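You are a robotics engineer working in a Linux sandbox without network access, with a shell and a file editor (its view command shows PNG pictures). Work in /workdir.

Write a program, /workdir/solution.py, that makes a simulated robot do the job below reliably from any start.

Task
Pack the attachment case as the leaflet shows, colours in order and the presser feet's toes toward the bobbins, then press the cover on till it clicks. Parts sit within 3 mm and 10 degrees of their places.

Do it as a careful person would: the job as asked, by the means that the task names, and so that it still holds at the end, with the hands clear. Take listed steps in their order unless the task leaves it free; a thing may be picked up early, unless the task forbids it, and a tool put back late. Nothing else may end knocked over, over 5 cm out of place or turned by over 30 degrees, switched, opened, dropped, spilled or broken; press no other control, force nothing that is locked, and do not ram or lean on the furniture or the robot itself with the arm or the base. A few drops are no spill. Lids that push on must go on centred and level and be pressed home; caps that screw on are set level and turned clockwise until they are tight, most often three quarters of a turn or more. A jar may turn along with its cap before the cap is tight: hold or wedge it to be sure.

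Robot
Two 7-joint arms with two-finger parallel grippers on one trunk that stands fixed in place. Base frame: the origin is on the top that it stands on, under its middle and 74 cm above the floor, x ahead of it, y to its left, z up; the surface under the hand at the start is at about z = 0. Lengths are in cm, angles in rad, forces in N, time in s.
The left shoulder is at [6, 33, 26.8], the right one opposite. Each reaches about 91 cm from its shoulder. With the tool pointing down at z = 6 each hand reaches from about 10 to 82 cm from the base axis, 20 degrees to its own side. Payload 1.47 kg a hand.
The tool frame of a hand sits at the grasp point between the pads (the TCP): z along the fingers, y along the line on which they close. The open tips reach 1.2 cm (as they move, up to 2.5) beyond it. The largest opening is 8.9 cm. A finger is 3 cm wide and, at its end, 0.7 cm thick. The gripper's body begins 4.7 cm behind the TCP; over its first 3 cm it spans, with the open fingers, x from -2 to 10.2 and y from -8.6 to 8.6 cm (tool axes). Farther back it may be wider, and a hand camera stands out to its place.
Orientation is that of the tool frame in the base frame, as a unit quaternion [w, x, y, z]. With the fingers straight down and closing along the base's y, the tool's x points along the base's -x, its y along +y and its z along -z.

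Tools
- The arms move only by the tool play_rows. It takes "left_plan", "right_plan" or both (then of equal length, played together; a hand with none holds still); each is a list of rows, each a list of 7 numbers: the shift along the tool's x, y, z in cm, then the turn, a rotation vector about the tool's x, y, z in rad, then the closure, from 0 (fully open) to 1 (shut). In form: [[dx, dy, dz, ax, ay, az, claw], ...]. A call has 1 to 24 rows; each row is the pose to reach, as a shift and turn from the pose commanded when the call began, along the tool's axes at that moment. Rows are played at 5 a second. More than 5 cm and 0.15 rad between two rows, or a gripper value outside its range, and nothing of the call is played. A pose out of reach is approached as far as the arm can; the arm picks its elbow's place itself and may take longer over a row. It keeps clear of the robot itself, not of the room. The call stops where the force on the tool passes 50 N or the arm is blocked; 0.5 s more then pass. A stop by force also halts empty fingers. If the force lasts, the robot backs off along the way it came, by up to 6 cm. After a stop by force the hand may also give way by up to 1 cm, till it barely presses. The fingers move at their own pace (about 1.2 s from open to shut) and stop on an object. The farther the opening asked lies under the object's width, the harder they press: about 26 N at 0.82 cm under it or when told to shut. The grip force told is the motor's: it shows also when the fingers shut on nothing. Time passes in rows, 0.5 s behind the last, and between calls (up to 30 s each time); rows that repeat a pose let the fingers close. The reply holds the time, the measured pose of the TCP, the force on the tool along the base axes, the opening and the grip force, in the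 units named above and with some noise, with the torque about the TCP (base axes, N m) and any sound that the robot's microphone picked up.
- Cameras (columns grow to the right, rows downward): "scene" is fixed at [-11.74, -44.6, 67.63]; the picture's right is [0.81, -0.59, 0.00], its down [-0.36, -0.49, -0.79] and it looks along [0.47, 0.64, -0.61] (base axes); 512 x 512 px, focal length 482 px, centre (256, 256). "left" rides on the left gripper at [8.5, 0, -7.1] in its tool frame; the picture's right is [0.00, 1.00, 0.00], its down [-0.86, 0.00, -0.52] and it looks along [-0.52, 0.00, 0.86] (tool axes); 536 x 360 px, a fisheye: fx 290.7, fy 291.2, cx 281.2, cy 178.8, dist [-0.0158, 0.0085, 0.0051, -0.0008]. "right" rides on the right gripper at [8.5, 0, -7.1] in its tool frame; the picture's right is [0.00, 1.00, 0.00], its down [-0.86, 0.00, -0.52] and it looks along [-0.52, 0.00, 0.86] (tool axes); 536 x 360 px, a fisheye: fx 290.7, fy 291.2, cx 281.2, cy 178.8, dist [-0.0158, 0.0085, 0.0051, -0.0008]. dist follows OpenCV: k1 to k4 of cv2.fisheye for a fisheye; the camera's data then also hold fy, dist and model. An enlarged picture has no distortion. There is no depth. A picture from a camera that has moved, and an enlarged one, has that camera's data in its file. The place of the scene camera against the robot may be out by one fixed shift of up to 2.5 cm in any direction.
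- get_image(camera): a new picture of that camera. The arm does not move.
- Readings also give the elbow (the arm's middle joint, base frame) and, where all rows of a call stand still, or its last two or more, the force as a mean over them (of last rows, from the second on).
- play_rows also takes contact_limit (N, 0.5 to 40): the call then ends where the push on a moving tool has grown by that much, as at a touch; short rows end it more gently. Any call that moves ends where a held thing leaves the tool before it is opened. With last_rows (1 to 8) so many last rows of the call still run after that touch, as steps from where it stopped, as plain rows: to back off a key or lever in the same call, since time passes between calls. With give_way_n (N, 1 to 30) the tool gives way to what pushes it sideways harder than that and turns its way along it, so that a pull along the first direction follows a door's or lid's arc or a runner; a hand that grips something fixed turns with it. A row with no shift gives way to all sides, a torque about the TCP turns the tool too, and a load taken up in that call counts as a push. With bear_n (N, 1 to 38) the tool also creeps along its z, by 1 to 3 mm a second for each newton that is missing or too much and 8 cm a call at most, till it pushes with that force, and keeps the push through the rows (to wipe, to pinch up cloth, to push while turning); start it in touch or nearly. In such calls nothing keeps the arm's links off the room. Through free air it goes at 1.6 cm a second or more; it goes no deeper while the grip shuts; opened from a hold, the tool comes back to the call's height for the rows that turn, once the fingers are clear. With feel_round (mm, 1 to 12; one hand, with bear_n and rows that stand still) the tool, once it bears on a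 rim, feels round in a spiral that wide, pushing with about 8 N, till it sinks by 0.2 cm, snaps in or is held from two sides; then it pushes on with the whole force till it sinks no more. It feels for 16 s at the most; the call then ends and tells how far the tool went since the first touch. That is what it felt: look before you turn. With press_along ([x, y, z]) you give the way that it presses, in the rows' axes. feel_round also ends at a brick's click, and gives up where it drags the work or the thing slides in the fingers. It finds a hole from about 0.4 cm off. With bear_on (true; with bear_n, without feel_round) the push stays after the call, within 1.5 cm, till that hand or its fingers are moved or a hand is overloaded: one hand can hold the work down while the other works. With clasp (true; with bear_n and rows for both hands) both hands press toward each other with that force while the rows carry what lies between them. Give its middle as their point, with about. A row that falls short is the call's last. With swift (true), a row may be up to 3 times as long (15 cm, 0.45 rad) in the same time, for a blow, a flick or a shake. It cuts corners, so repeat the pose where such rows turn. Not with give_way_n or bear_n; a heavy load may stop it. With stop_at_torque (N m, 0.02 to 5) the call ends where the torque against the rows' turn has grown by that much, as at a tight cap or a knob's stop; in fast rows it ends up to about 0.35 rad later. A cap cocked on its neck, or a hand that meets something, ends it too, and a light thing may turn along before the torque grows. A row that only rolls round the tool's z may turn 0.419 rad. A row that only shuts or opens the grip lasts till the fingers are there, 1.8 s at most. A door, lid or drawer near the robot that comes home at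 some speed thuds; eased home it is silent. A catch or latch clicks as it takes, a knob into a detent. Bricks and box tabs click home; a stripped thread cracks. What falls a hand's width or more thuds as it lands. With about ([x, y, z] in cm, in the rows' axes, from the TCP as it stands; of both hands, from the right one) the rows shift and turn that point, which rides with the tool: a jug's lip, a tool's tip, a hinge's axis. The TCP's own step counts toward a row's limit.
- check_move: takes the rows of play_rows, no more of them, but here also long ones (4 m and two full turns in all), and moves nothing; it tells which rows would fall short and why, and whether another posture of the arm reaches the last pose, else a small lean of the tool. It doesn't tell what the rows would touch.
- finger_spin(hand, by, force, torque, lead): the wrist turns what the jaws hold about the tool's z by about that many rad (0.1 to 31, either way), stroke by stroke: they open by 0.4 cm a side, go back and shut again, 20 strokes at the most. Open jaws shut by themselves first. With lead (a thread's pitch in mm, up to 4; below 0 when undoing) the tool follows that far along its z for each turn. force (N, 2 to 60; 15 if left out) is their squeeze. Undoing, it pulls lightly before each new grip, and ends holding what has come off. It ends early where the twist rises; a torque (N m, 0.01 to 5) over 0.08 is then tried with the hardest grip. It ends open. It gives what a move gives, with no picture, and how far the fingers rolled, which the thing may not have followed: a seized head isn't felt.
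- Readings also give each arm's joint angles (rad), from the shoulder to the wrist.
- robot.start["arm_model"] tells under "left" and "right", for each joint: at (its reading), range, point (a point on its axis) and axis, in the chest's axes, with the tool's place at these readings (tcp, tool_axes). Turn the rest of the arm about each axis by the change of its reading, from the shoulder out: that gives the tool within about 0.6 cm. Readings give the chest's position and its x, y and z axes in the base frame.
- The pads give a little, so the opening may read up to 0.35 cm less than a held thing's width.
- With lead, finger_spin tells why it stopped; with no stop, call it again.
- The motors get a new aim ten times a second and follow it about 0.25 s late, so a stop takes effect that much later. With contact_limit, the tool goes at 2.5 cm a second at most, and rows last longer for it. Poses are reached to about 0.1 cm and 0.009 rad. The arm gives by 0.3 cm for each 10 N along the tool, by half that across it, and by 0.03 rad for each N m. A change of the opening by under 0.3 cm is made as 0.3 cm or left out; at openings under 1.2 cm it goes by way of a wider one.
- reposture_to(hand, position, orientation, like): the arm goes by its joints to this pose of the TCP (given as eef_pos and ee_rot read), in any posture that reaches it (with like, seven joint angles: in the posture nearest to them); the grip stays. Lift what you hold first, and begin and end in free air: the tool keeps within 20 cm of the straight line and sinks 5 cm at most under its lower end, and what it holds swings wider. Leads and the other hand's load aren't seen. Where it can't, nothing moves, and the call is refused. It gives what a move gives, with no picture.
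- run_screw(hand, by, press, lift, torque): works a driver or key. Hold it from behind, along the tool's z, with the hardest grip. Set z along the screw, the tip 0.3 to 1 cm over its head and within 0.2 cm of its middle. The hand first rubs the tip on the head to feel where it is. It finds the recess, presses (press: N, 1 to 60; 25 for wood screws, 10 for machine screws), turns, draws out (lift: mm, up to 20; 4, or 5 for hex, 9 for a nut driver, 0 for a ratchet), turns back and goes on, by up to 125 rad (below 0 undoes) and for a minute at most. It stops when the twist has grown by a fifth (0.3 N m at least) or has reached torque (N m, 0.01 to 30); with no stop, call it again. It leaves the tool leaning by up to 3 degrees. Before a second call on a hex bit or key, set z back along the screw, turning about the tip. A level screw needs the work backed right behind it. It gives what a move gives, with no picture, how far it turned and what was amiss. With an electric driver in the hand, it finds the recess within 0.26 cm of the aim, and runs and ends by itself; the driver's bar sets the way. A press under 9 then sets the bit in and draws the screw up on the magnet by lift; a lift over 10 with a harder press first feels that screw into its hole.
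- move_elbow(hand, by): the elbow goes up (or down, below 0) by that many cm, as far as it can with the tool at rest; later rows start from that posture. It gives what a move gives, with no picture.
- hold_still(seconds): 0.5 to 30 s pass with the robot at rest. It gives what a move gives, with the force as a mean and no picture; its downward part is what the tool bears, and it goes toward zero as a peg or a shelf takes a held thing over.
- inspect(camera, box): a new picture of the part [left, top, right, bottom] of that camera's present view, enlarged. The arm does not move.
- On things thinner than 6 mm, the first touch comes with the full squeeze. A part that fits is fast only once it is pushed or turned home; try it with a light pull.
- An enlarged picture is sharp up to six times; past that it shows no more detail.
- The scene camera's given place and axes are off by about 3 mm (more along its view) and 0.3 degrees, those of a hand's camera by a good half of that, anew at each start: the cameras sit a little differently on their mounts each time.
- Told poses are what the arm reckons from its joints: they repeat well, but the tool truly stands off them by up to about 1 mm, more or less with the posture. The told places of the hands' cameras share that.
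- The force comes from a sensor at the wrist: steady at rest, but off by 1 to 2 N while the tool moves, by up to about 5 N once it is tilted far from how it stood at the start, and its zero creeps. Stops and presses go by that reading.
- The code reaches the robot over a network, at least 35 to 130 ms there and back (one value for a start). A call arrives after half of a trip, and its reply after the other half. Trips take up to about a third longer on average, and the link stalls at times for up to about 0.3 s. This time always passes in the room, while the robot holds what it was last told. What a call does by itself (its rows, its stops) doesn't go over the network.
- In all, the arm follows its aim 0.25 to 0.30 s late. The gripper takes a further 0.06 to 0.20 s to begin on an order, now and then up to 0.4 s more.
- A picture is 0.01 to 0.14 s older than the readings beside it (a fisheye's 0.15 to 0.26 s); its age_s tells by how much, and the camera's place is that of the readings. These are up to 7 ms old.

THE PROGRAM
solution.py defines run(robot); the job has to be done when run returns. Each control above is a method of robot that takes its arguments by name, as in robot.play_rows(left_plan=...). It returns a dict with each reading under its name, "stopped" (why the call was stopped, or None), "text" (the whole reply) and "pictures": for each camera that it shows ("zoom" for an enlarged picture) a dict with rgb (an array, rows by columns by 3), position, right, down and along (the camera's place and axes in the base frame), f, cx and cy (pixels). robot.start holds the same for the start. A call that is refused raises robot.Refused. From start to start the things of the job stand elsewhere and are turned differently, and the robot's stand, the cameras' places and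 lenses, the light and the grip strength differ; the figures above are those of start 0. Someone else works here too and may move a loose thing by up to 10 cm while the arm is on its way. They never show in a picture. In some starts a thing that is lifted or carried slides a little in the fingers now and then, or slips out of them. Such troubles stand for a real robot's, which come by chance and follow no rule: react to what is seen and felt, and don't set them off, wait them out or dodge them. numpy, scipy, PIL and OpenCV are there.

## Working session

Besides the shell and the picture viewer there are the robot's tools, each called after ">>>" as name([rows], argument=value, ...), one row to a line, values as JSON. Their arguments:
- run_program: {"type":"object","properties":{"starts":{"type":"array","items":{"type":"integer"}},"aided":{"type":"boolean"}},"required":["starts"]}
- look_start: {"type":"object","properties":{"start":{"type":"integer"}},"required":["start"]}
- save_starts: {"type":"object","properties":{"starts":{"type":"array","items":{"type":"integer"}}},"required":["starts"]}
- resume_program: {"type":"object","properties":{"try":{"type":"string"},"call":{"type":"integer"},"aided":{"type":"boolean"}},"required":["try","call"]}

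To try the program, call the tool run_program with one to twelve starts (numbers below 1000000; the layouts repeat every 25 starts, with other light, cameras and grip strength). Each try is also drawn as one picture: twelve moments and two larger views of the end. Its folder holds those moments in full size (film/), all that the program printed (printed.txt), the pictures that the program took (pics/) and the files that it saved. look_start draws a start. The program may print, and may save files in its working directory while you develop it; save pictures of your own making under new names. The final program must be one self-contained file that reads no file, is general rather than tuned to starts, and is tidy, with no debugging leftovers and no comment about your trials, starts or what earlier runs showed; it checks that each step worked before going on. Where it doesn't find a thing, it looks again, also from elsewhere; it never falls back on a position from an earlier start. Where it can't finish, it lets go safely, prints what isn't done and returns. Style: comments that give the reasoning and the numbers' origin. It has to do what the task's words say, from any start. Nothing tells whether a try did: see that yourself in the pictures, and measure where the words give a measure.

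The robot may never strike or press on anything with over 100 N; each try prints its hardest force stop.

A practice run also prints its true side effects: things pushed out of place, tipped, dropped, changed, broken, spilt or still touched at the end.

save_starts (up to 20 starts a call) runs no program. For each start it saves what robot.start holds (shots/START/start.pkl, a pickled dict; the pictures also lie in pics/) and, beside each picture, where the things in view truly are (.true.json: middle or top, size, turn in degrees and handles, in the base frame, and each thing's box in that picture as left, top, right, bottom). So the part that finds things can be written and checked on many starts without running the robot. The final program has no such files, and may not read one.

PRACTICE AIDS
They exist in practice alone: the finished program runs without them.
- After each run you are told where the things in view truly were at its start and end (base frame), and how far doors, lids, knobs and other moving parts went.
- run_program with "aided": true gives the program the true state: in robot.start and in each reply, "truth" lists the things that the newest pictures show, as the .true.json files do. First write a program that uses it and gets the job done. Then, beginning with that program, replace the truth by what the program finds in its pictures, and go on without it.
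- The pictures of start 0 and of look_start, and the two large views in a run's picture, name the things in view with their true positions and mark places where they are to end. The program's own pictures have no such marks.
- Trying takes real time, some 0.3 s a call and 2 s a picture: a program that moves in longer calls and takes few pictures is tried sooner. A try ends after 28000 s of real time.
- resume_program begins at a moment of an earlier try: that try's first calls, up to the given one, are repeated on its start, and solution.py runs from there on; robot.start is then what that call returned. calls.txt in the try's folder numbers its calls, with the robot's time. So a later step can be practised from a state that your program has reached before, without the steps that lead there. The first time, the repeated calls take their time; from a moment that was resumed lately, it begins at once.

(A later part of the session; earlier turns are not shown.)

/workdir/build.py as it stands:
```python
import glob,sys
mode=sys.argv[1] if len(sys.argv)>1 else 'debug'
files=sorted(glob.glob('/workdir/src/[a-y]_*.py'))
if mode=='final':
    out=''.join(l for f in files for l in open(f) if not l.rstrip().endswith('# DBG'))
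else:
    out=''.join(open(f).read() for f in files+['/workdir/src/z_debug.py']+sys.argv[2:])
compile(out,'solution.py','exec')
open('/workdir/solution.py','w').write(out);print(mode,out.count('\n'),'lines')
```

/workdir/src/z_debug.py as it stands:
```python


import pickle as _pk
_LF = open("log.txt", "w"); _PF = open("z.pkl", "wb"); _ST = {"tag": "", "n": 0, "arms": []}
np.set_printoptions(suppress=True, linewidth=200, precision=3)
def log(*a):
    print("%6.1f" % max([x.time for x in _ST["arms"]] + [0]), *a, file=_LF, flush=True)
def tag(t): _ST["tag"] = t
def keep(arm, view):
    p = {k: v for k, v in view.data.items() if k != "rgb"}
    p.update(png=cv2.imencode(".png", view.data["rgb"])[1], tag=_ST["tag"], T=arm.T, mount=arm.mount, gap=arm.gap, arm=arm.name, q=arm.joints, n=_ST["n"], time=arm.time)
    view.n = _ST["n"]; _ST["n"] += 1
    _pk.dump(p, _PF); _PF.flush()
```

```bash
cd /workdir; cat src/f_find.py src/g_scout.py
```

```text
# ----------------------------------------------------------------------------
# Finding things on the table
# ----------------------------------------------------------------------------

def tints(rgb):
    """Greenness, blueness and brightness as logarithms, so that shade changes only the last."""
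    r, g, b = np.moveaxis(np.log(np.asarray(rgb, np.float32) + 3), -1, 0)
    return np.stack([g - (r + b) / 2, b - r, (r + g + b) / 3], -1)


def blurred(image, cm):
    return cv2.GaussianBlur(image.astype(np.float32), (0, 0), cm / CELL)


def opened(mask, radius):
    return cv2.morphologyEx(mask.astype(np.uint8), cv2.MORPH_OPEN, disc(radius)) > 0


class Chart:
    """A picture laid out on the grid, as if all it shows were at height z."""

    def __init__(self, view, z=0.0):
        self.view, self.points = view, cell_points(z)
        uv, ray = view.pixels(self.points), self.points - view.eye
        # Beyond 63 degrees from the vertical, things hide each other and smear out.
        self.seen = view.inside(uv, 3) & (norm(ray[..., :2]) < -2 * ray[..., 2])
        self.seen[self.seen] = view.sees(self.points[self.seen])
        self.tint = tints(cv2.remap(view.smooth, *np.moveaxis(uv.astype(np.float32), -1, 0), cv2.INTER_LINEAR))
        # The table is the commonest green: 0.06 to 0.13 of greenness, by light and camera.
        soft = blurred(self.tint, 0.6)
        greenish = soft[self.seen & (abs(soft[..., 0] - 0.11) < 0.07)]
        self.green = np.median(greenish, 0) if len(greenish) > 50 else np.array([0.1, 0, 4.5])
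        self.table = self.seen & (norm((soft - self.green) / (0.04, 0.09, 0.7)) < 1)

    def specks(self):
        """Where something of a part's size lies on the table."""
        bare = opened(self.table, 1.0)
        for _ in range(2):
            weight = blurred(bare, 2.0)
            around = blurred(self.tint * bare[..., None], 2.0) / (weight[..., None] + 1e-6)
            # These spreads are some three times the grain's and the soft shadows'.
            odd = norm((self.tint - around) / (0.05, 0.08, 0.17))
            bare &= odd < 1
        foreign = (odd > 1) | (weight < 0.02) | ~self.seen
        # What holds a disc of 6 cm is too large for a part.
        large = cv2.dilate(opened(cv2.morphologyEx(foreign.astype(np.uint8), cv2.MORPH_CLOSE, disc(0.5)), 3.0).astype(np.uint8), disc(0.5)) > 0
        strength = blurred(np.clip(odd - 0.6, 0, 1.5) * ~large, 0.7)
        peaks = (strength == cv2.dilate(strength, disc(2.5))) & (strength > 0.3) & (weight > 0.25)
        return self.points[peaks][np.argsort(-strength[peaks])]

    def main_table(self):
        """The points of the largest stretch of bare table."""
        count, labels = cv2.connectedComponents(opened(self.table, 2.0).astype(np.uint8))
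        sizes = np.bincount(labels[labels > 0], minlength=2)
        return self.points[labels == sizes[1:].argmax() + 1]


def match(evidence, weights, size, yaws):
    """Best (score, pose) for each yaw of a pattern of weights(x, y) on a map; a full match scores 1."""
    n = round(size / CELL)
    x, y = np.mgrid[-n:n + 1, -n:n + 1] * CELL
    found = []
    for yaw in yaws:
        c, s = np.cos(yaw), np.sin(yaw)
        pattern = weights(c * x + s * y, c * y - s * x).astype(np.float32)
        score = cv2.filter2D(evidence.astype(np.float32), -1, pattern / abs(pattern).sum(), borderType=cv2.BORDER_CONSTANT)
        i, j = np.unravel_index(score.argmax(), CELLS)
        found.append((score[i, j], upright(*CORNER + np.array([i, j]) * CELL, 0, yaw)))
    return sorted(found, key=lambda pair: -pair[0])


def within(x, y, width, length):
    return (abs(x) < width / 2) & (abs(y) < length / 2)


def spot_case(view, parts):
    """Score and rough pose of the case: dark foam on lighter table, broken by its seats."""
    def weights(x, y):
        local = np.dstack([x, y, np.full_like(x, 1.8)])
        seats = np.any([p.shape.distance(apply(inverse(p.seat), local)) < 0 for p in parts if p.seat[2, 3] < FOAM_TOP], 0)
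        return 2.0 * within(x, y, 21, 14.6) - within(x, y, 24, 17.6) - 2.0 * seats

    chart = Chart(view, FOAM_TOP)
    dark = np.clip((chart.green[2] - 0.35 - chart.tint[..., 2]) / 0.2, -1, 1) * chart.seen
    return match(dark, weights, 15, np.arange(72) * PI / 36)[0]


def spot_cover(view):
    """Score and rough pose of the cover: a bar 0.6 bluer than the table, amid a shell 0.1 bluer."""
    def weights(x, y):
        return 6.0 * within(x, y, 7, 1.6) - (within(x, y, 12, 9) & ~within(x, y, 9, 4))

    chart = Chart(view, 6.5)
    _, blue, bright = np.moveaxis(blurred(chart.tint - chart.green, 0.3), -1, 0)
    evidence = 1.0 * (blue > 0.3) - ((abs(blue - 0.11) < 0.07) & (bright > -0.4))
    return match(evidence * chart.seen, weights, 8, np.arange(24) * PI / 24)[0]


def spot_leaflets(charts, low, high):
    """Poses of the leaflets that stand between low and high, from where their faces meet the table."""
    def weights(x, y):
        return (1.0 * within(x, y - 1.25, 42, 2) - within(x, y + 1.25, 42, 2)
                - 4.0 * within(abs(x) - 23, y - 1.25, 3, 2))

    paper = [c.seen & ~c.table & (c.tint[..., 2] > c.green[2] - 0.25) for c in charts]
    evidence = sum(1.0 * p - c.table for p, c in zip(paper, charts)) / np.maximum(sum(c.seen for c in charts), 1)
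    # Walls are as pale as paper.
    evidence *= ((charts[0].points[..., :2] > low) & (charts[0].points[..., :2] < high)).all(-1)
    poses = []
    for _ in range(2):
        score, T = match(evidence, weights, 26, np.arange(144) * PI / 72)[0]
        log("leaflet", score, T[:2, 3], np.degrees(yaw_of(T)))  # DBG
        if score < 0.65:
            break
        for reach in (1.5, 0.6):
            for chart in charts:
                T = fit(leaflet_shape(), T, chart.view, (0.5, 0.3, 0.01, 1e-4, 1e-4, 0.01), reach)
        log("leaflet fit", T[:2, 3], np.degrees(yaw_of(T)))  # DBG
        poses.append(T)
        evidence[norm(cell_points(0) - T[:3, 3]) < 24] = 0
    return poses


def silhouette(shape, T, view, grow=0.0):
    """The pixels that a posed shape covers, grown by so many cm."""
    mask = np.zeros(view.image.shape[:2], np.uint8)
    for corners in shape.corners():
        cv2.fillConvexPoly(mask, cv2.convexHull(np.rint(view.pixels(apply(T, corners))).astype(np.int32)), 1)
    if grow:
        return cv2.distanceTransform(1 - mask, cv2.DIST_L2, 3) <= grow * view.scale_at(T[:3, 3])
    return mask > 0


def hued(view, hue):
    """The pixels within 20 degrees of a hue; for None, those of bare metal or black."""
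    h, saturation, value = cv2.split(cv2.cvtColor(view.smooth / 255, cv2.COLOR_RGB2HSV))
    # Table and metal stay under 0.2 of saturation, the coloured parts over 0.3; black is too grainy to tell.
    coloured = (saturation > 0.25) & (value > 0.12)
    return ~coloured if hue is None else coloured & (abs((h - hue + 180) % 360 - 180) < 20)


def merit(part, T, view):
    """How well a picture shows a part at T: the support of its edges, if it has the right colour."""
    covered = silhouette(part.shape, T, view)
    share = hued(view, part.hue)[covered].mean() if covered.any() else 0
    return support(part.shape, T, view) * min(1, share / (0.85 if part.hue is None else 0.15)) ** 2


def locate(part, view, near, span, yaws=None):
    """Merit and pose of a part that stands on the table within span of near."""
    if yaws is None:
        yaws = np.arange(0, max(part.alike, 0.1) - 0.01, PI / 12)
    best = (0.0, None)
    for _, rough in scan(part.shape, [upright(*near[:2], 0, yaw) for yaw in yaws], view, span, 0.14)[:3]:
        turns = np.linspace(-0.15, 0.15, 7) if part.alike else [0]
        T = scan(part.shape, [rough @ pose(turn=turn * EZ) for turn in turns], view, 0.25, 0.05)[0][1]
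        T = fit(part.shape, T, view, (0.1, 0.1, 0.02, 0.002, 0.002, 0.1 if part.alike else 0.002), 0.06)
        best = max(best, (merit(part, T, view), T), key=lambda pair: pair[0])
    return best


def refine(shape, rough, view, span, turn):
    """Support and pose of a large flat thing that is within span (cm) and turn (rad) of rough."""
    poses = [rough @ pose(turn=angle * EZ) for angle in np.linspace(-turn, turn, 2 * round(turn / 0.03) + 1)]
    fits = [fit(shape, T, view, (0.5, 0.5, 0.4, 0.01, 0.01, 0.03), 0.25)
            for T in [rough] + [T for _, T in scan(shape, poses, view, span, 0.15)[:2]]]
    return max(((support(shape, T, view), T) for T in fits), key=lambda pair: pair[0])


# ----------------------------------------------------------------------------
# Keeping track of where everything is
# ----------------------------------------------------------------------------

HIGH = 36.0  # a TCP this high clears the 26.5 cm of a leaflet, wherever that stands
SURE, LIKELY = 0.6, 0.36  # merits: wrong shapes stay under the first, and few right ones under the second


class Scout:
    def __init__(self, arms):
        self.arms = arms
        self.parts, self.cover, self.case = job_parts(), job_cover(), job_case()
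        self.room = Room(arms, [self.case, self.cover, *self.parts])
        self.charts = []

    def missing(self, least):
        return [thing for thing in self.room.things if thing.T is None or thing.merit < least]

    def lose(self, thing):
        thing.T, thing.merit = None, 0.0

    def set_case(self, T):
        self.case.T, self.case.merit = T, 1.0
        for thing in self.room.things:
            if thing.packed:
                thing.T = T @ thing.seat

    def lookouts(self, near):
        """(arm, pose) pairs to look from: over near, if given, then over all the table in reach."""
        for arm in self.arms:
            if near is not None:
                for twist in (0, 1.5, -1.5):
                    yaw = arm.bearing(pose(near)) + PI + twist
                    yield arm, hand_pose((near[0], near[1], HIGH - 8), yaw, 0.4)
        if not self.charts:
            # The first looks only turn the wrist: the walls are not known yet.
            for arm in self.arms:
                yield arm, hand_pose((*arm.T[:2, 3], HIGH), PI, 0.2)
        # With a tilt of 0.3 the picture spans about 1 m by 60 cm round the hand; three turns fill the circle.
        for x, y in ((34, 23), (44, 4), (24, 8), (50, 24), (32, 46)):
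            for arm in self.arms[::-1]:
                for yaw in (PI, PI / 2, -PI / 2):
                    yield arm, hand_pose((x, arm.side * y, HIGH), yaw, 0.3)

    def survey(self, near=None):
        """Looks from one place after another until nothing is missing."""
        first, lookouts, zoomed, looks = not self.charts, list(self.lookouts(near)), [], 0
        # Four looks at first, so that leaflets and walls are seen from both sides.
        while self.missing(SURE if looks < 7 else LIKELY) or (first and looks < 4):
            done = next((i for i, (arm, T) in enumerate(lookouts) if travel(self.room, arm, T, 30 if first else 8.5)), None)
            if done is None:
                break
            self.take_in(lookouts.pop(done)[0], zoomed)
            looks += 1
        if first:
            self.room.fixtures += [(leaflet_body(), T) for T in spot_leaflets(self.charts, self.room.low, self.room.high)]
        for thing in self.missing(LIKELY):
            self.lose(thing)
        log("survey", looks, self.room.low, self.room.high, *["\n   %s %.2f %s" % (t.name, t.merit, None if t.T is None else (t.T[:3, 3].round(2), round(np.degrees(yaw_of(t.T))))) for t in self.room.things])  # DBG

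    def take_in(self, arm, zoomed):
        """Finds what is missing in one picture, with an enlarged one of each find."""
        tag("survey")  # DBG
        view = arm.look()
        self.charts.append(Chart(view))
        self.room.widen(self.charts[-1])
        if self.case.T is None:
            self.find_case(arm, view)
        if self.cover.T is None:
            score, rough = spot_cover(view)
            if score > 0.6:
                self.cover.T = rough
                if not self.see_cover(arm, 1.2):
                    self.lose(self.cover)
        for speck in Chart(view, 0.8).specks():
            wanted = [part for part in self.missing(SURE) if part in self.parts]
            known = [t.T[:2, 3] for t in self.parts if t.T is not None and t not in wanted]
            tried = sum(norm(speck - point) < 2.5 for point in zoomed)
            if wanted and tried < 3 and self.in_play(speck) and all(norm(speck[:2] - xy) > 2.6 for xy in known):
                zoomed.append(speck)
                self.identify(arm, speck, wanted)

    def in_play(self, point):
        """The job's parts lie within an arm's length of the case; the winder's bobbins, farther off, don't."""
        if self.case.T is None or norm(point - self.case.T[:3, 3]) > 65:
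            return False
        return self.cover.T is None or self.cover.body.distance(apply(inverse(self.cover.T), point)) > 0.5

    def identify(self, arm, speck, wanted):
        tag(("speck", speck))  # DBG
        view = arm.zoom(speck, 4.5)
        around = norm(np.indices(view.image.shape[1::-1]).T - view.pixels(speck)) < 1.5 * view.scale_at(speck)
        # Of two parts with one name, the one that is less sure gets the find.
        kinds = {part.name: part for part in sorted(self.parts, key=lambda p: -p.merit)}.values()
        finds = [(*locate(part, view, speck, 2.0), part) for part in kinds if hued(view, part.hue)[around].mean() > 0.1]
        log("speck", speck, *["%s %.2f" % (f[2].name, f[0]) for f in finds])  # DBG
        score, T, part = max(finds, key=lambda find: find[0], default=(0, None, None))
        rivals = [p for p in wanted if T is not None and p.T is not None and norm((p.T - T)[:2, 3]) < 2]
        if part in wanted and score > max(p.merit for p in [part, *rivals]):
            for rival in rivals:
                self.lose(rival)
            part.T, part.merit = T, score

    def find_case(self, arm, view):
        """Whether the case shows anywhere in a whole picture."""
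        score, rough = spot_case(view, self.parts)
        log("spot case", score, rough[:2, 3])  # DBG
        return score > 0.5 and self.room.clearance(apply(rough, [(0, 0, 3)]), self.room.things) > 1 and \
            self.fit_case(arm.zoom(rough[:3, 3], 14), rough) is not None

    def fit_case(self, view, rough):
        """The case's pose from a picture of it, or None if it isn't within about 1 cm of rough."""
        view.screens += [(part.body, rough @ part.seat) for part in self.parts if part.packed]
        score, T = refine(case_shape(self.parts), upright(*rough[:2, 3], 0, yaw_of(rough)), view, 1.2, 0.06)
        log("case fit", view.n, "%.2f" % score, T[:3, 3], turn_of(T @ pose(turn=PI / 2 * EZ)))  # DBG
        if score < 0.55:
            return None
        self.set_case(T)
        return T

    def see_cover(self, arm, span):
        """Whether the cover is within span of where it is taken to be; if so, its pose is made exact."""
        tag("cover")  # DBG
        score, T = refine(self.cover.shape, self.cover.T, arm.zoom(apply(self.cover.T, 5 * EZ), 14), span, 0.12)
        log("cover fit", "%.2f" % score, T[:3, 3], turn_of(T))  # DBG
        if score > 0.5:
            self.cover.T, self.cover.merit = T, score
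        return score > 0.5

    def calibrate(self, arm):
        """Finds how the camera sits on its mount: seen from all round, the case must stay in one place."""
        tag("cal")  # DBG
        sights = []
        way = -np.sign(arm.twist(arm.T))
        for twist, tilt, distance in ((-2.0, 0.5, 26), (-1.0, 0.1, 22), (0, 0.5, 20), (1.0, 0.1, 28), (2.0, 0.4, 23)):
            T = hand_pose((0, 0, 0), arm.bearing(self.case.T) + PI + way * twist, tilt)
            T = shifted(T, apply(self.case.T, EZ) - apply(T @ MOUNT, distance * EZ))
            if travel(self.room, arm, T):
                before, view = self.case.T, arm.zoom(apply(self.case.T, EZ), 13)
                if self.fit_case(view, before) is None:
                    self.lose(self.case)
                    raise Mishap("the case is not where it was")
                sights.append((arm.T, inverse(view.camera) @ self.case.T))
        arm.calibrated = True
        if len(sights) >= 2:
            arm.mount, T = solve_mount(sights)
            self.set_case(T)


def solve_mount(sights):
    """The mount and the case's pose that suit all (tool pose, case in the camera's frame) pairs."""
    def errors(x):
        # Spreads: the mount's as described, the table's height, and one sight's scatter.
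        terms = [x[:3] / 0.4, x[3:6] / 0.004, x[8:9] / 0.05]
        for tool, seen in sights:
            off = inverse(upright(*x[6:])) @ tool @ MOUNT @ pose(x[:3], x[3:6]) @ seen
            terms += [off[:3, 3] / 0.025, turn_of(off) / 0.0025]
        return np.concatenate(terms)

    case = sights[-1][0] @ MOUNT @ sights[-1][1]
    result = least_squares(errors, [0] * 6 + [*case[:2, 3], 0, yaw_of(case)], loss="soft_l1")
    x = result.x
    log("mount", len(sights), x, result.fun[7:].reshape(-1, 6).std(0))  # DBG
    return MOUNT @ pose(x[:3], x[3:6]), upright(*x[6:])
```

```bash
cd /workdir; cat src/h_plan.py src/i_job.py; cat lib.py
```

```text
# ----------------------------------------------------------------------------
# Choosing an arm, a grip and a way
# ----------------------------------------------------------------------------

SPARE, LOOSE = 1.4, 0.6  # by how much the jaws are wider than a part when they take it, and when they let go
HOVER = 4.5  # the hand looks from this far back before it takes something

Grip = namedtuple("Grip", "tool width cost")  # tool: its pose in the part's frame
Plan = namedtuple("Plan", "arm part grip goal")


def backed(T, cm):
    return T @ pose((0, 0, -cm))


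def grips_on(part, tilts):
    for rank, (direction, width) in enumerate(part.holds):
        for yaw in np.arange(12) * PI / 6 if direction is None else (direction - PI / 2, direction + PI / 2):
            for tilt in tilts:
                # Tilted, the 3 cm wide fingers hold the part 0.5 cm from their lower corner.
                off = -np.sign(tilt) if tilt else part.shown
                pinch = part.pinch + 0.5 * abs(np.sin(tilt)) * EZ
                tool = hand_pose(pinch, yaw, tilt) @ pose((-off, 0, -tip_reach(width)))
                yield Grip(tool, width, 3 * rank + 8 * abs(tilt))


def load_points(part, grip):
    """Points on the hand and what it holds, in the tool frame."""
    return np.vstack([hand_points(grip.width, 1.0), apply(inverse(grip.tool), part.body.skin(0.8))])


def lifted(tool):
    """Where a carry starts and ends: 1.2 cm back, and farther if the hand leans to get under something."""
    return backed(tool, 1.2 + 6 * (PI - lean_of(tool)))


class Planner:
    def __init__(self, scout):
        self.scout, self.room = scout, scout.room

    def crowding(self, tool, gap, but):
        """A cost for little room round the hand on its way in; infinite under 1.5 mm."""
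        points = hand_points(round(gap, 1), 0.4)
        free = min(self.room.clearance(apply(backed(tool, cm), points), but) for cm in (0, HOVER / 2, HOVER))
        return np.inf if free < 0.15 else 6 * max(1.2 - free, 0) ** 2

    @staticmethod
    def strain(arm, tool):
        """A cost for a wrist near its stop and an arm near its limits, 17 and 71 cm from shoulder to wrist."""
        twist, reach = abs(arm.twist(tool)), norm(apply(tool, -24.7 * EZ) - arm.shoulder)
        if twist > 2.9 or not 17 < reach < 71:
            return np.inf
        return 4 * max(twist - 2, 0) ** 2 + 0.3 * max(26 - reach, reach - 60, 0)

    def options(self, part, goals, tilts, beside):
        """Per arm, the (cost, plan) pairs that are sound at both ends, the best first."""
        options = {arm: [] for arm in self.room.arms}
        for grip in grips_on(part, tilts):
            take = part.T @ grip.tool
            cost = grip.cost + self.crowding(take, grip.width + SPARE, [part, *beside])
            for goal in goals if cost < np.inf else ():
                give = goal @ grip.tool
                costs = {arm: self.strain(arm, take) + self.strain(arm, give) + 0.5 * abs(arm.twist(take) - arm.twist(give))
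                         + 0.3 * abs(arm.twist(take) - arm.twist(arm.T)) + 2 * arm.parked for arm in options}
                if min(costs.values()) < np.inf:
                    total = cost + self.crowding(give, grip.width + LOOSE, [part, self.scout.case])
                    for arm in options:
                        if total + costs[arm] < np.inf:
                            options[arm].append((total + costs[arm], Plan(arm, part, grip, goal)))
        return [sorted(pairs, key=lambda pair: pair[0]) for pairs in options.values() if pairs]

    def over(self, plan):
        """Where the carry ends: a seat is looked at from above what is packed round it."""
        give = plan.goal @ plan.grip.tool
        if plan.goal[2, 3] < BASE_TOP / 2:
            return lifted(give)
        return shifted(give, (5.5 if plan.part is self.scout.cover else 3.0) * EZ)

    def carry(self, plan, start, joints):
        return self.room.route(plan.arm, start, joints, self.over(plan), load_points(plan.part, plan.grip), 0, [plan.part])

    def approach(self, plan):
        """The way to the part, provided that the arm can do all the rest of the plan from there; else None."""
        arm, take = plan.arm, plan.part.T @ plan.grip.tool
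        points = hand_points(round(plan.grip.width + SPARE, 1), 1.0)
        there = self.room.route(arm, arm.T, arm.joints, backed(take, HOVER), points, 8.5, [plan.part])
        if there is None:
            return None
        joints = self.room.rollout(arm, there[1], [take, lifted(take)])
        onward = None if joints is None else self.carry(plan, lifted(take), joints)
        give = plan.goal @ plan.grip.tool
        if onward is None or self.room.rollout(arm, onward[1], [give]) is None:
            return None
        return there[0] if arm.would_follow(there[0], [take], onward[0], [give]) else None

    def choose(self, part, goals, tilts, beside=()):
        """The best plan that holds up, with the way to its start; None if there is none."""
        for options in sorted(self.options(part, goals, tilts, beside), key=lambda pairs: pairs[0][0]):
            arm = options[0][1].arm
            self.park(self.room.other(arm))
            if not arm.calibrated:
                arm.parked = False
                self.scout.calibrate(arm)
            failed = []
            for cost, plan in options:
                # What failed with a grip twice is likely the grip's fault.
                if sum(grip is plan.grip for grip in failed) < 2 and len(failed) < 24:
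                    way = self.approach(plan)
                    log("option", arm.name, part.name, "cost %.1f" % cost, "w", plan.grip.width, "lean %.2f" % (PI - lean_of(plan.grip.tool)), "twists %.2f %.2f" % (arm.twist(part.T @ plan.grip.tool), arm.twist(plan.goal @ plan.grip.tool)), way and len(way))  # DBG
                    if way:
                        return plan, way
                    failed.append(plan.grip)
        return None

    def park(self, arm):
        """Out of the other arm's way: high up, and as far to its own side as the walls allow."""
        for bearing in () if arm.parked else arm.side * np.array([1.0, 0.6, 0.2, -0.1, -0.4]):
            position = arm.shoulder + (40 * np.cos(bearing), 40 * np.sin(bearing), HIGH - arm.shoulder[2])
            if travel(self.room, arm, hand_pose(position, bearing + PI)):
                arm.parked = True
                log("parked", arm.name, bearing, arm.joints)  # DBG
                return

    def free_places(self, part):
        """Poses on bare table, where both arms reach, with the most room round them."""
        points = cell_points(0)
        space = CELL * cv2.distanceTransform((self.room.heights([part], 0) == 0).astype(np.uint8), cv2.DIST_L2, 5)
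        # The hand needs more room by tall things than by parts.
        tall = CELL * cv2.distanceTransform((self.room.heights([part], 0) < 6).astype(np.uint8), cv2.DIST_L2, 5)
        reach = np.array([norm(points[..., :2] - arm.shoulder[:2]) for arm in self.room.arms])
        size = norm(part.body.bounds[1][:2])
        worth = np.minimum(np.minimum(space - size, 5), tall - 9) - 0.03 * norm(points - part.T[:3, 3])
        worth[(reach.max(0) > 62) | (reach.min(0) < 26) | (points[..., 0] < 18)] = -np.inf
        places = []
        for _ in range(3):
            best = points[np.unravel_index(worth.argmax(), CELLS)]
            worth[norm(points - best) < 5] = -np.inf
            places += [upright(*best, yaw) for yaw in np.arange(6) * PI / 3]
        return places


# ----------------------------------------------------------------------------
# The job
# ----------------------------------------------------------------------------

SQUEEZE = 0.8  # asked under a part's width, this gives the full 26 N
TILTS = (0, 0.3, -0.3, 0.55, -0.55)


class Job:
    def __init__(self, robot):
        self.arms = [Arm(robot, name) for name in ("left", "right")]
        _ST["arms"] = self.arms  # DBG
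        self.scout = Scout(self.arms)
        self.room, self.planner = self.scout.room, Planner(self.scout)
        self.parts, self.cover, self.case = self.scout.parts, self.scout.cover, self.scout.case
        self.last_seen = None

    def begin(self):
        tag("start")  # DBG
        for arm in self.arms:
            self.room.widen(Chart(arm.view(arm.robot.start["pictures"][arm.name])))
            arm.follow(between(arm.T, shifted(arm.T, (HIGH - arm.T[2, 3]) * EZ), 4.5))
            # At its highest the elbow stands in line between shoulder and hand, away from the walls.
            arm.read(arm.robot.move_elbow(hand=arm.name, by=15))
        self.scout.survey()

    def pack(self, part):
        """Does steps until the part sits in its seat; gives up after eight mishaps or detours."""
        for _ in range(8):
            try:
                if part.T is None or self.case.T is None:
                    self.scout.survey(self.last_seen)
                if part.T is None or self.case.T is None:
                    return
                self.step(part)
                if part.packed:
                    return
            except Mishap as trouble:
                print(f"{part.name}: {trouble}")
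                log("MISHAP", part.name, trouble)  # DBG

    def step(self, part):
        """Takes the part to its seat or, if no one grip can do that, to a better place on the table."""
        log("==", part.name, part.T[:3, 3])  # DBG
        turns = np.arange(0, 2 * PI - 0.01, part.alike or PI / 2)
        seats = [self.case.T @ part.seat @ pose(turn=turn * EZ) for turn in turns]
        choice = self.planner.choose(part, seats, TILTS if part is self.cover else (0,))
        to_seat = choice is not None
        choice = choice or self.planner.choose(part, self.planner.free_places(part), TILTS)
        if choice is None:
            raise Mishap("no arm can take it where it lies")
        plan = self.pick(*choice)
        self.bring(plan)
        if to_seat:
            self.seat(plan)
        else:
            self.set_down(plan)

    def lost(self, part, point, why):
        self.scout.lose(part)
        self.last_seen = point
        return Mishap(why)

    def pick(self, plan, way):
        """Takes hold of the part; returns the plan with the grip as it came out."""
        arm, part, grip, _ = plan
        arm.asked, arm.parked = min(grip.width + SPARE, OPEN), False
        arm.follow(way)
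        before = part.T
        if not self.see_again(arm, part):
            raise self.lost(part, before[:3, 3], "it is not where it was")
        if not part.alike:
            part.T = upright(*part.T[:3, 3], yaw_of(before))
        take = part.T @ grip.tool
        if self.planner.crowding(take, arm.asked, [part]) == np.inf:
            raise Mishap("it lies otherwise than it seemed from afar")
        arm.land(backed(take, HOVER - 1))
        if arm.play(between(arm.T, take, 0.5) + [take], contact_limit=5):
            arm.follow(between(arm.T, backed(take, HOVER), 1.5))
            raise Mishap("the fingers met something on their way down")
        arm.set_gap(grip.width - SQUEEZE)
        log("gripped", arm.gap, (inverse(take) @ arm.T)[:3, 3], arm.force)  # DBG
        if abs(arm.gap - grip.width + 0.1) > 0.3:
            arm.set_gap(grip.width + SPARE)
            arm.follow(between(arm.T, backed(take, HOVER), 1.5))
            raise self.lost(part, before[:3, 3], "the jaws did not close on it")
        # The jaws have drawn it to their middle, and square if they close on flat sides.
        tool = grip.tool @ pose((inverse(take) @ arm.T)[:3, 3] * (1, 0, 1))
        return plan._replace(grip=grip._replace(tool=tool))

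    def see_again(self, arm, part):
        if part is self.cover:
            return self.scout.see_cover(arm, 1.2)
        tag(("pick", part.name, part.T))  # DBG
        view = arm.zoom(apply(part.T, part.middle), 4)
        score, T = locate(part, view, part.T[:3, 3], 1.5)
        log("pick fit", view.n, "%.2f" % score, T is not None and ((T - part.T)[:3, 3], round(wrap(yaw_of(T) - yaw_of(part.T)), 2)))  # DBG
        if score < 0.4:
            return False
        if part.alike:
            T = T @ pose(turn=part.alike * round(wrap(yaw_of(part.T) - yaw_of(T)) / part.alike) * EZ)
        part.T, part.merit = T, 1.0
        return True

    def holding(self, plan):
        """Goes on only if the jaws are still held apart by the part."""
        arm, part, grip, _ = plan
        if arm.gap < grip.width - 0.45 or "left the tool" in (arm.stopped or ""):
            point = (arm.T @ inverse(grip.tool))[:3, 3]
            log("DROP", part.name, point, arm.gap)  # DBG
            tag("drop"); arm.zoom(point * (1, 1, 0), 7)  # DBG
            raise self.lost(part, point, "it slipped out of the fingers")

    def move_loaded(self, plan, move, *arguments):
        try:
            move(*arguments)
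        finally:
            self.holding(plan)

    def bring(self, plan):
        arm = plan.arm
        start = lifted(arm.T)
        way = self.planner.carry(plan, start, arm.solve(arm.joints, start))
        if way is None:
            raise Mishap("no way was found to carry it")
        log("carry", len(way[0]), "top", max(T[2, 3] for T in way[0]) - arm.T[2, 3])  # DBG
        self.move_loaded(plan, arm.follow, between(arm.T, start, 0.7) + way[0])

    def release(self, plan, back):
        plan.arm.set_gap(plan.grip.width + LOOSE)
        plan.arm.follow(between(plan.arm.T, backed(plan.arm.T, back), 1.2))

    def set_down(self, plan):
        arm, part, grip, goal = plan
        arm.play(between(arm.T, shifted(goal @ grip.tool, -0.3 * EZ), 0.2), contact_limit=3)
        part.T = goal
        self.release(plan, HOVER)

    def seat(self, plan):
        arm, part, grip, goal = plan
        on_case = inverse(self.case.T) @ goal
        on_case = part.seat @ pose(turn=round(yaw_of(on_case) / (PI / 2)) * PI / 2 * EZ)
        rim = 0.6 if part is self.cover else (PEG_TOP if part.seat[2, 3] == FOAM_TOP else FOAM_TOP) - part.seat[2, 3]
        for attempt in range(3):
            held = self.look_at_seat(plan)
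            target = self.case.T @ on_case @ inverse(held)
            self.move_loaded(plan, arm.land, shifted(target, (rim + 0.3 + 4.2 * (part is self.cover)) * EZ))
            if part is self.cover:
                self.move_loaded(plan, arm.land, shifted(target, (rim + 0.3) * EZ))
            arm.play(between(arm.T, shifted(target, -0.4 * EZ), 0.1), contact_limit=2.5)
            short = arm.T[2, 3] - target[2, 3]
            log("probe", part.name, "short %.2f" % short, "side", (arm.T - target)[:2, 3], arm.force)  # DBG
            self.holding(plan)
            if short < (0.3 if part is self.cover else 0.17):
                break
            tag(("rim", part.name, held)); arm.zoom(apply(arm.T @ held, part.middle), 3)  # DBG
            self.move_loaded(plan, arm.follow, between(arm.T, self.planner.over(plan), 1.0))
        part.T = self.case.T @ on_case
        if part is self.cover:
            self.press(plan)
        self.release(plan, 3.5)
        part.packed = True
        self.check(arm, part)

    def look_at_seat(self, plan):
        """Finds the case and the part's pose in the tool frame from one stand, so that the arm's errors cancel."""
        arm, part, grip, goal = plan
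        held = inverse(grip.tool)
        tag(("seat", part.name, held))  # DBG
        view = arm.zoom(goal[:3, 3], 14 if part is self.cover else 8)
        if part is not self.cover:
            view.screens.append((part.body, arm.T @ held))
        if self.scout.fit_case(view, self.case.T) is None:
            raise Mishap("the case is not where it was")
        tag(("held", part.name, held))  # DBG
        if part is not self.cover:
            view = arm.zoom(apply(arm.T @ held, part.middle), 3)
        else:
            view.screens = view.screens[:1]
        frame = arm.T @ pose((0, 0, tip_reach(grip.width)))
        spin = 0.1 if part.holds[0][0] is None and part.alike else 0.004
        starts = [shifted(arm.T @ held, frame[:3, 0] * dx) for dx in (0, -0.12, 0.12)]
        fits = [fit(part.shape, T, view, (0.15, 0.08, 0.01, 0.004, 0.006, spin), 0.08, frame) for T in starts]
        score, T = max(((support(part.shape, T, view), T) for T in fits), key=lambda pair: pair[0])
        D = inverse(frame) @ T @ inverse(arm.T @ held) @ frame  # DBG
        log("held fit", view.n, "%.2f" % score, D[:3, 3], turn_of(D))  # DBG
        return inverse(arm.T) @ T

    def check(self, arm, part):
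        tag(("after", part.name, part.T))  # DBG
        view = arm.zoom(apply(part.T, part.middle), 14 if part is self.cover else 3.5)
        T = fit(part.shape, part.T, view, (0.1, 0.1, 0.02, 0.005, 0.005, 0.05), 0.1)
        D = inverse(part.T) @ T  # DBG
        log("after", view.n, part.name, "%.2f" % support(part.shape, T, view), D[:3, 3], turn_of(D))  # DBG

    def press(self, plan):
        arm = plan.arm
        for limit in (25, 33, 40):
            arm.play(between(arm.T, shifted(arm.T, -1.8 * EZ), 0.1), contact_limit=limit)
            log("press", limit, arm.T[:3, 3], arm.force, arm.heard)  # DBG
            if "snap" in arm.heard or "click" in arm.heard:
                return

    def finish(self):
        for arm in self.arms:
            arm.parked = False
            self.planner.park(arm)


def run(robot):
    job = Job(robot)
    job.begin()
    for part in job.parts:
        job.pack(part)
    if all(part.packed for part in job.parts):
        job.pack(job.cover)
    job.finish()
    print("not done:", [t.name for t in job.parts + [job.cover] if not t.packed])
import os
os.environ["OMP_NUM_THREADS"]=os.environ["OPENBLAS_NUM_THREADS"]="1"
import glob
for f in sorted(glob.glob('/workdir/src/[a-y]_*.py')): exec(compile(open(f).read(),f,'exec'))
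from dev import load,truth,montage,pickle,json
_a=0.5428
M0=pose((8.5,0,-7.1));M0[:3,:3]=np.array([[0,1,0],[-np.cos(_a),0,-np.sin(_a)],[-np.sin(_a),0,np.cos(_a)]]).T
def mkview(p,fix=np.eye(4)):
    T=pose(p['tp']);T[:3,:3]=p['tR']
    V=View(p,T@M0@fix,[(gripper_shape(p.get('gap',8.9)),T)]);V.tool=T
    return V
def draw(V,items,gain=1.4):
    im=np.clip(V.image*gain,0,255).astype(np.uint8).copy()
    for S,T in items:
        P,uv,n,w=V.edges_of(S,T)
        if not len(P): continue
        sl=np.hypot(1.0,0.015*V.scale_at(T[:3,3]));o,st=V.nearest_edges(uv,n,sl);g=st*np.exp(-(o/sl)**2/2)
        for (u,v),a,b in zip(uv,g,w): cv2.circle(im,(int(u*16+.5),int(v*16+.5)),20 if b>.3 else 10,(255,0,0) if a<.3 else (0,255,255),-1,cv2.LINE_AA,4)
    return im
def pics(run):
    out=[];f=open(f'/workdir/runs/{run}/z.pkl','rb')
    while True:
        try:p=pickle.load(f)
        except EOFError:break
        p['rgb']=cv2.imdecode(p.pop('png'),1);out.append(p)
    return out
def pv(p,mount=None):
    V=View(p,p['T']@(p['mount'] if mount is None else mount),[(gripper_shape(p['gap']),p['T'])]);V.tool=p['T'];return V
def log(*a):pass
def tag(*a):pass
np.set_printoptions(suppress=True,linewidth=200,precision=3)
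class FakeRobot:
    def __init__(s,n): s.start=load(n)
_ST={'arms':[]}
```

```bash
cd /workdir; python build.py debug
```

```text
debug 1626 lines
```

>>> run_program(starts=[0])

```text
start 0: the program crashed; ended at 71 s after 64 calls; force stops 0; side effects: none; picture: runs/014_start0/film.png
truly, at the start (base frame, cm): plastic bobbin middle [36.2, -18.1, 0.5], turned 48.0 degrees; plastic bobbin middle [29.9, 2.7, 0.5], turned 133.0 degrees; plastic bobbin middle [46.7, 11.9, 0.5], turned -155.0 degrees; plastic bobbin middle [24.0, 1.7, 0.5], turned 100.0 degrees; bobbin case middle [44.3, 5.8, 0.7], turned 122.0 degrees; bobbin case middle [47.4, -13.8, 0.7], turned -128.0 degrees; zip foot middle [17.0, 4.8, 1.2], turned -97.0 degrees; gliding foot middle [46.0, -2.3, 1.2], turned 130.0 degrees; hemming foot middle [24.0, -2.8, 1.2], turned 7.0 degrees; needle pack middle [51.3, 2.5, 0.8], turned -14.0 degrees; needle pack middle [38.4, 3.2, 0.8], turned 155.0 degrees; oil bottle middle [40.4, -5.6, 2.1], turned -32.0 degrees; seam guide middle [58.2, -9.1, 0.8], turned -10.0 degrees; clear cover middle [37.6, 55.6, 3.5], turned -94.0 degrees; attachment case middle [36.0, 23.5, 1.3], turned -90.0 degrees; case leaflet middle [62.3, 29.6, 13.3], turned -90.0 degrees
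truly, at the end (base frame, cm): plastic bobbin middle [36.7, -9.2, 1.0], turned 108.0 degrees; plastic bobbin middle [29.9, 2.7, 0.5], turned 133.0 degrees; plastic bobbin middle [46.7, 11.9, 0.5], turned -155.0 degrees; bobbin case middle [44.3, 5.8, 0.7], turned 122.0 degrees; bobbin case middle [47.4, -13.8, 0.7], turned -128.0 degrees; gliding foot middle [46.0, -2.3, 1.2], turned 130.0 degrees; hemming foot middle [24.0, -2.8, 1.2], turned 7.0 degrees; needle pack middle [51.3, 2.5, 0.8], turned -14.0 degrees; needle pack middle [38.4, 3.2, 0.8], turned 155.0 degrees; oil bottle middle [40.4, -5.6, 2.1], turned -32.0 degrees; seam guide middle [58.2, -9.1, 0.8], turned -10.0 degrees; clear cover middle [37.6, 55.6, 3.5], turned -94.0 degrees; winder leaflet middle [42.9, -60.0, 13.3], turned -90.0 degrees; attachment case middle [36.0, 23.5, 1.3], turned -90.0 degrees
red bobbin: it slipped out of the fingers
Traceback (most recent call last):
  File "solution.py", line 1609, in run
    job.pack(part)
    ~~~~~~~~^^^^^^
  File "solution.py", line 1427, in pack
    self.scout.survey(self.last_seen)
    ~~~~~~~~~~~~~~~~~^^^^^^^^^^^^^^^^
  File "solution.py", line 1141, in survey
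    self.take_in(lookouts.pop(done)[0], zoomed)
    ~~~~~~~~~~~~^^^^^^^^^^^^^^^^^^^^^^^^^^^^^^^
  File "solution.py", line 1169, in take_in
    self.identify(arm, speck, wanted)
    ~~~~~~~~~~~~~^^^^^^^^^^^^^^^^^^^^
  File "solution.py", line 1183, in identify
    finds = [(*locate(part, view, speck, 2.0), part) for part in kinds if hued(view, part.hue)[around].mean() > 0.1]
               ~~~~~~^^^^^^^^^^^^^^^^^^^^^^^^
  File "solution.py", line 1075, in locate
    T = scan(part.shape, [rough @ pose(turn=turn * EZ) for turn in turns], view, 0.25, 0.05)[0][1]
        ~~~~~~~~~~~~~~~~~~~~~~~~~~~~~~~~~~~~~~~~~~~~~~~~~~~~~~~~~~~~~~~~~~~~~~~~~~~~~~~~~~~~^^^
IndexError: list index out of range
```

```bash
cd /workdir; cat runs/014_start0/log.txt | cut -c1-260; cat runs/014_start0/calls.txt | tail -22 | cut -c1-200
```

```text
  11.8 spot case 0.70551145 [36.5 23.5]
  11.8 case fit 3 0.86 [36.136 23.332  0.355] [-0.005  0.005 -0.001]
  11.8 cover fit 0.84 [37.89  55.114  0.439] [-0.005  0.003  1.504]
  11.8 speck [51.   2.5  0.8] zip foot 0.05 gliding foot 0.02 hemming foot 0.40 bobbin case 0.01 orange needle pack 0.82 seam guide 0.03
  11.8 speck [38.   3.   0.8] zip foot 0.07 gliding foot 0.07 bobbin case 0.03 purple needle pack 0.69 seam guide 0.09
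  11.8 speck [40.5 -6.5  0.8] orange needle pack 0.10 red bobbin 0.26 yellow bobbin 0.26 hemming foot 0.29 oil bottle 0.81
  11.8 speck [ 36.  -18.5   0.8] red bobbin 0.82 zip foot 0.18 gliding foot 0.16 bobbin case 0.02 seam guide 0.08
  11.8 speck [30.   2.5  0.8] oil bottle 0.18 yellow bobbin 0.87 zip foot 0.19 gliding foot 0.16 hemming foot 0.25 bobbin case 0.01 seam guide 0.07
  11.8 speck [58.5 -9.   0.8] zip foot 0.34 gliding foot 0.37 bobbin case 0.26 seam guide 0.70
  11.8 speck [ 47.5 -14.    0.8] seam guide 0.25 zip foot 0.19 gliding foot 0.24 bobbin case 0.68
  11.8 speck [47.  11.5  0.8] seam guide 0.15 bobbin case 0.02 green bobbin 0.79 zip foot 0.09 gliding foot 0.07
  11.8 speck [44.5  5.5  0.8] seam guide 0.30 bobbin case 0.78 zip foot 0.25 gliding foot 0.26
  11.8 speck [46.  -2.5  0.8] bobbin case 0.24 seam guide 0.35 zip foot 0.39 gliding foot 0.69
  11.8 speck [25.  -3.5  0.8] yellow bobbin 0.28 orange needle pack 0.32 oil bottle 0.22 bobbin case 0.06 seam guide 0.21 gliding foot 0.14 zip foot 0.18 hemming foot 0.69
  11.8 speck [25.   2.5  0.8] bobbin case 0.02 seam guide 0.10 gliding foot 0.18 blue bobbin 0.94 zip foot 0.11
  11.8 speck [17.5  5.   0.8] bobbin case 0.42 seam guide 0.55 gliding foot 0.49 zip foot 0.68
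  11.8 check right hand would fall short: row 11 (row 11: the arm would meet the robot's body; short by 0.0 cm and 1.658 rad; another posture of the arm reaches the last pose)
  11.8 check right hand would fall short: row 11 (row 11: the arm would meet the robot's body; short by 0.2 cm and 1.361 rad; another posture of the arm reaches the last pose)
  11.8 check right hand would fall short: row 8, 9, 10, 11 (row 8: the arm would meet the robot's body; short by 0.2 cm and 1.274 rad; another posture of the arm reaches the last pose)
  33.7 leaflet 0.8968447 [52.5 30. ] -90.00000000000001
  33.7 leaflet fit [52.502 29.387] -89.82909546624509
  33.7 leaflet 0.6868932 [ 32.5 -50.5] -90.00000000000001
  33.7 leaflet fit [ 33.046 -51.319] -89.99560794131277
  33.7 survey 4 [-inf -75.] [72. 86.] 
   case 1.00 (array([36.14, 23.33,  0.35]), -90) 
   cover 0.84 (array([37.89, 55.11,  0.44]), 86) 
   red bobbin 0.82 (array([ 36.13, -18.69,   0.01]), 0) 
   yellow bobbin 0.87 (array([29.88,  2.41,  0.01]), 0) 
   green bobbin 0.79 (array([46.85, 11.66,  0.01]), 0) 
   blue bobbin 0.94 (array([23.86,  1.41,  0.  ]), 0) 
   zip foot 0.68 (array([16.8 ,  4.53, -0.  ]), -97) 
   gliding foot 0.69 (array([46.07, -2.7 ,  0.01]), 130) 
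   hemming foot 0.69 (array([23.88, -3.15,  0.  ]), 7) 
   bobbin case 0.78 (array([44.39,  5.51,  0.01]), 122) 
   bobbin case 0.68 (array([ 47.5 , -14.34,   0.01]), 52) 
   orange needle pack 0.82 (array([51.47,  2.17,  0.01]), 166) 
   purple needle pack 0.69 (array([38.38,  2.87,  0.01]), 155) 
   oil bottle 0.81 (array([40.48, -6.01,  0.01]), 0) 
   seam guide 0.70 (array([58.41, -9.61,  0.01]), -10)
  33.7 == red bobbin [ 36.129 -18.694   0.01 ]
  39.1 parked right -0.6 [-0.536 -0.265 -0.058  1.934 -0.017  1.468  0.017]
  42.8 case fit 21 0.82 [36.121 23.515  0.358] [-0.003 -0.001 -0.004]
  45.7 case fit 22 0.80 [36.223 23.493  0.32 ] [-0.005  0.002 -0.   ]
  50.1 case fit 23 0.84 [35.941 23.332  0.299] [0.002 0.004 0.   ]
  53.1 case fit 24 0.87 [35.905 23.54   0.35 ] [ 0.001  0.002 -0.002]
  53.1 mount 4 [-0.083  0.057  0.348  0.002 -0.001 -0.002 36.021 23.493  0.002 -1.57 ] [0.241 0.452 0.49  0.184 0.268 0.536]
  53.1 check left hand would fall short: row 23, 24 (row 23: joint 2, 7 at its end (1 is at the shoulder); short by 0.9 cm and 0.995 rad; another posture of the arm reaches the last pose)
  53.1 option left red bobbin cost 0.4 w 2.1 lean 0.00 twists 0.52 1.13 None
  53.1 check left hand would fall short: row 20, 21, 22, 23, 24 (row 20: joint 2, 7 at its end (1 is at the shoulder); short by 0.7 cm and 0.75 rad; another posture of the arm reaches the last pose)
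  53.1 option left red bobbin cost 0.5 w 2.1 lean 0.00 twists 1.04 1.65 None
  53.1 option left red bobbin cost 0.5 w 2.1 lean 0.00 twists 0.52 -0.44 20
  59.4 pick fit 25 0.89 (array([ 0.098,  0.565, -0.004]), np.float64(-0.0))
  65.2 gripped 2.05 [-0.015 -0.014  0.02 ] [-0.4  0.2  0.2]
  65.2 carry 20 top 4.9042050272925
  67.4 left STOP stopped in row 8 (left hand): the held thing left the tool; the commanded pose is now the measured one HEARD  at [34.92 -4.03  5.49] gap 1.33 F [-0.1 -0.1  0.2]
  67.4 DROP red bobbin [34.948 -4.05   2.776] 1.33
  67.4 MISHAP red bobbin it slipped out of the fingers
43 45.8 s inspect
44 46.1 s check_move
45 50.1 s play_rows
46 50.2 s inspect
47 50.5 s check_move
48 53.1 s play_rows
49 53.2 s inspect
50 53.6 s check_move
51 53.8 s check_move
52 54.0 s check_move
53 58.6 s play_rows
54 59.4 s play_rows
55 59.5 s inspect
56 61.0 s play_rows
57 63.4 s play_rows
58 65.2 s play_rows
59 67.4 s play_rows
60 67.5 s inspect
61 67.7 s check_move
62 70.9 s play_rows
63 71.0 s get_image
64 71.2 s inspect
```

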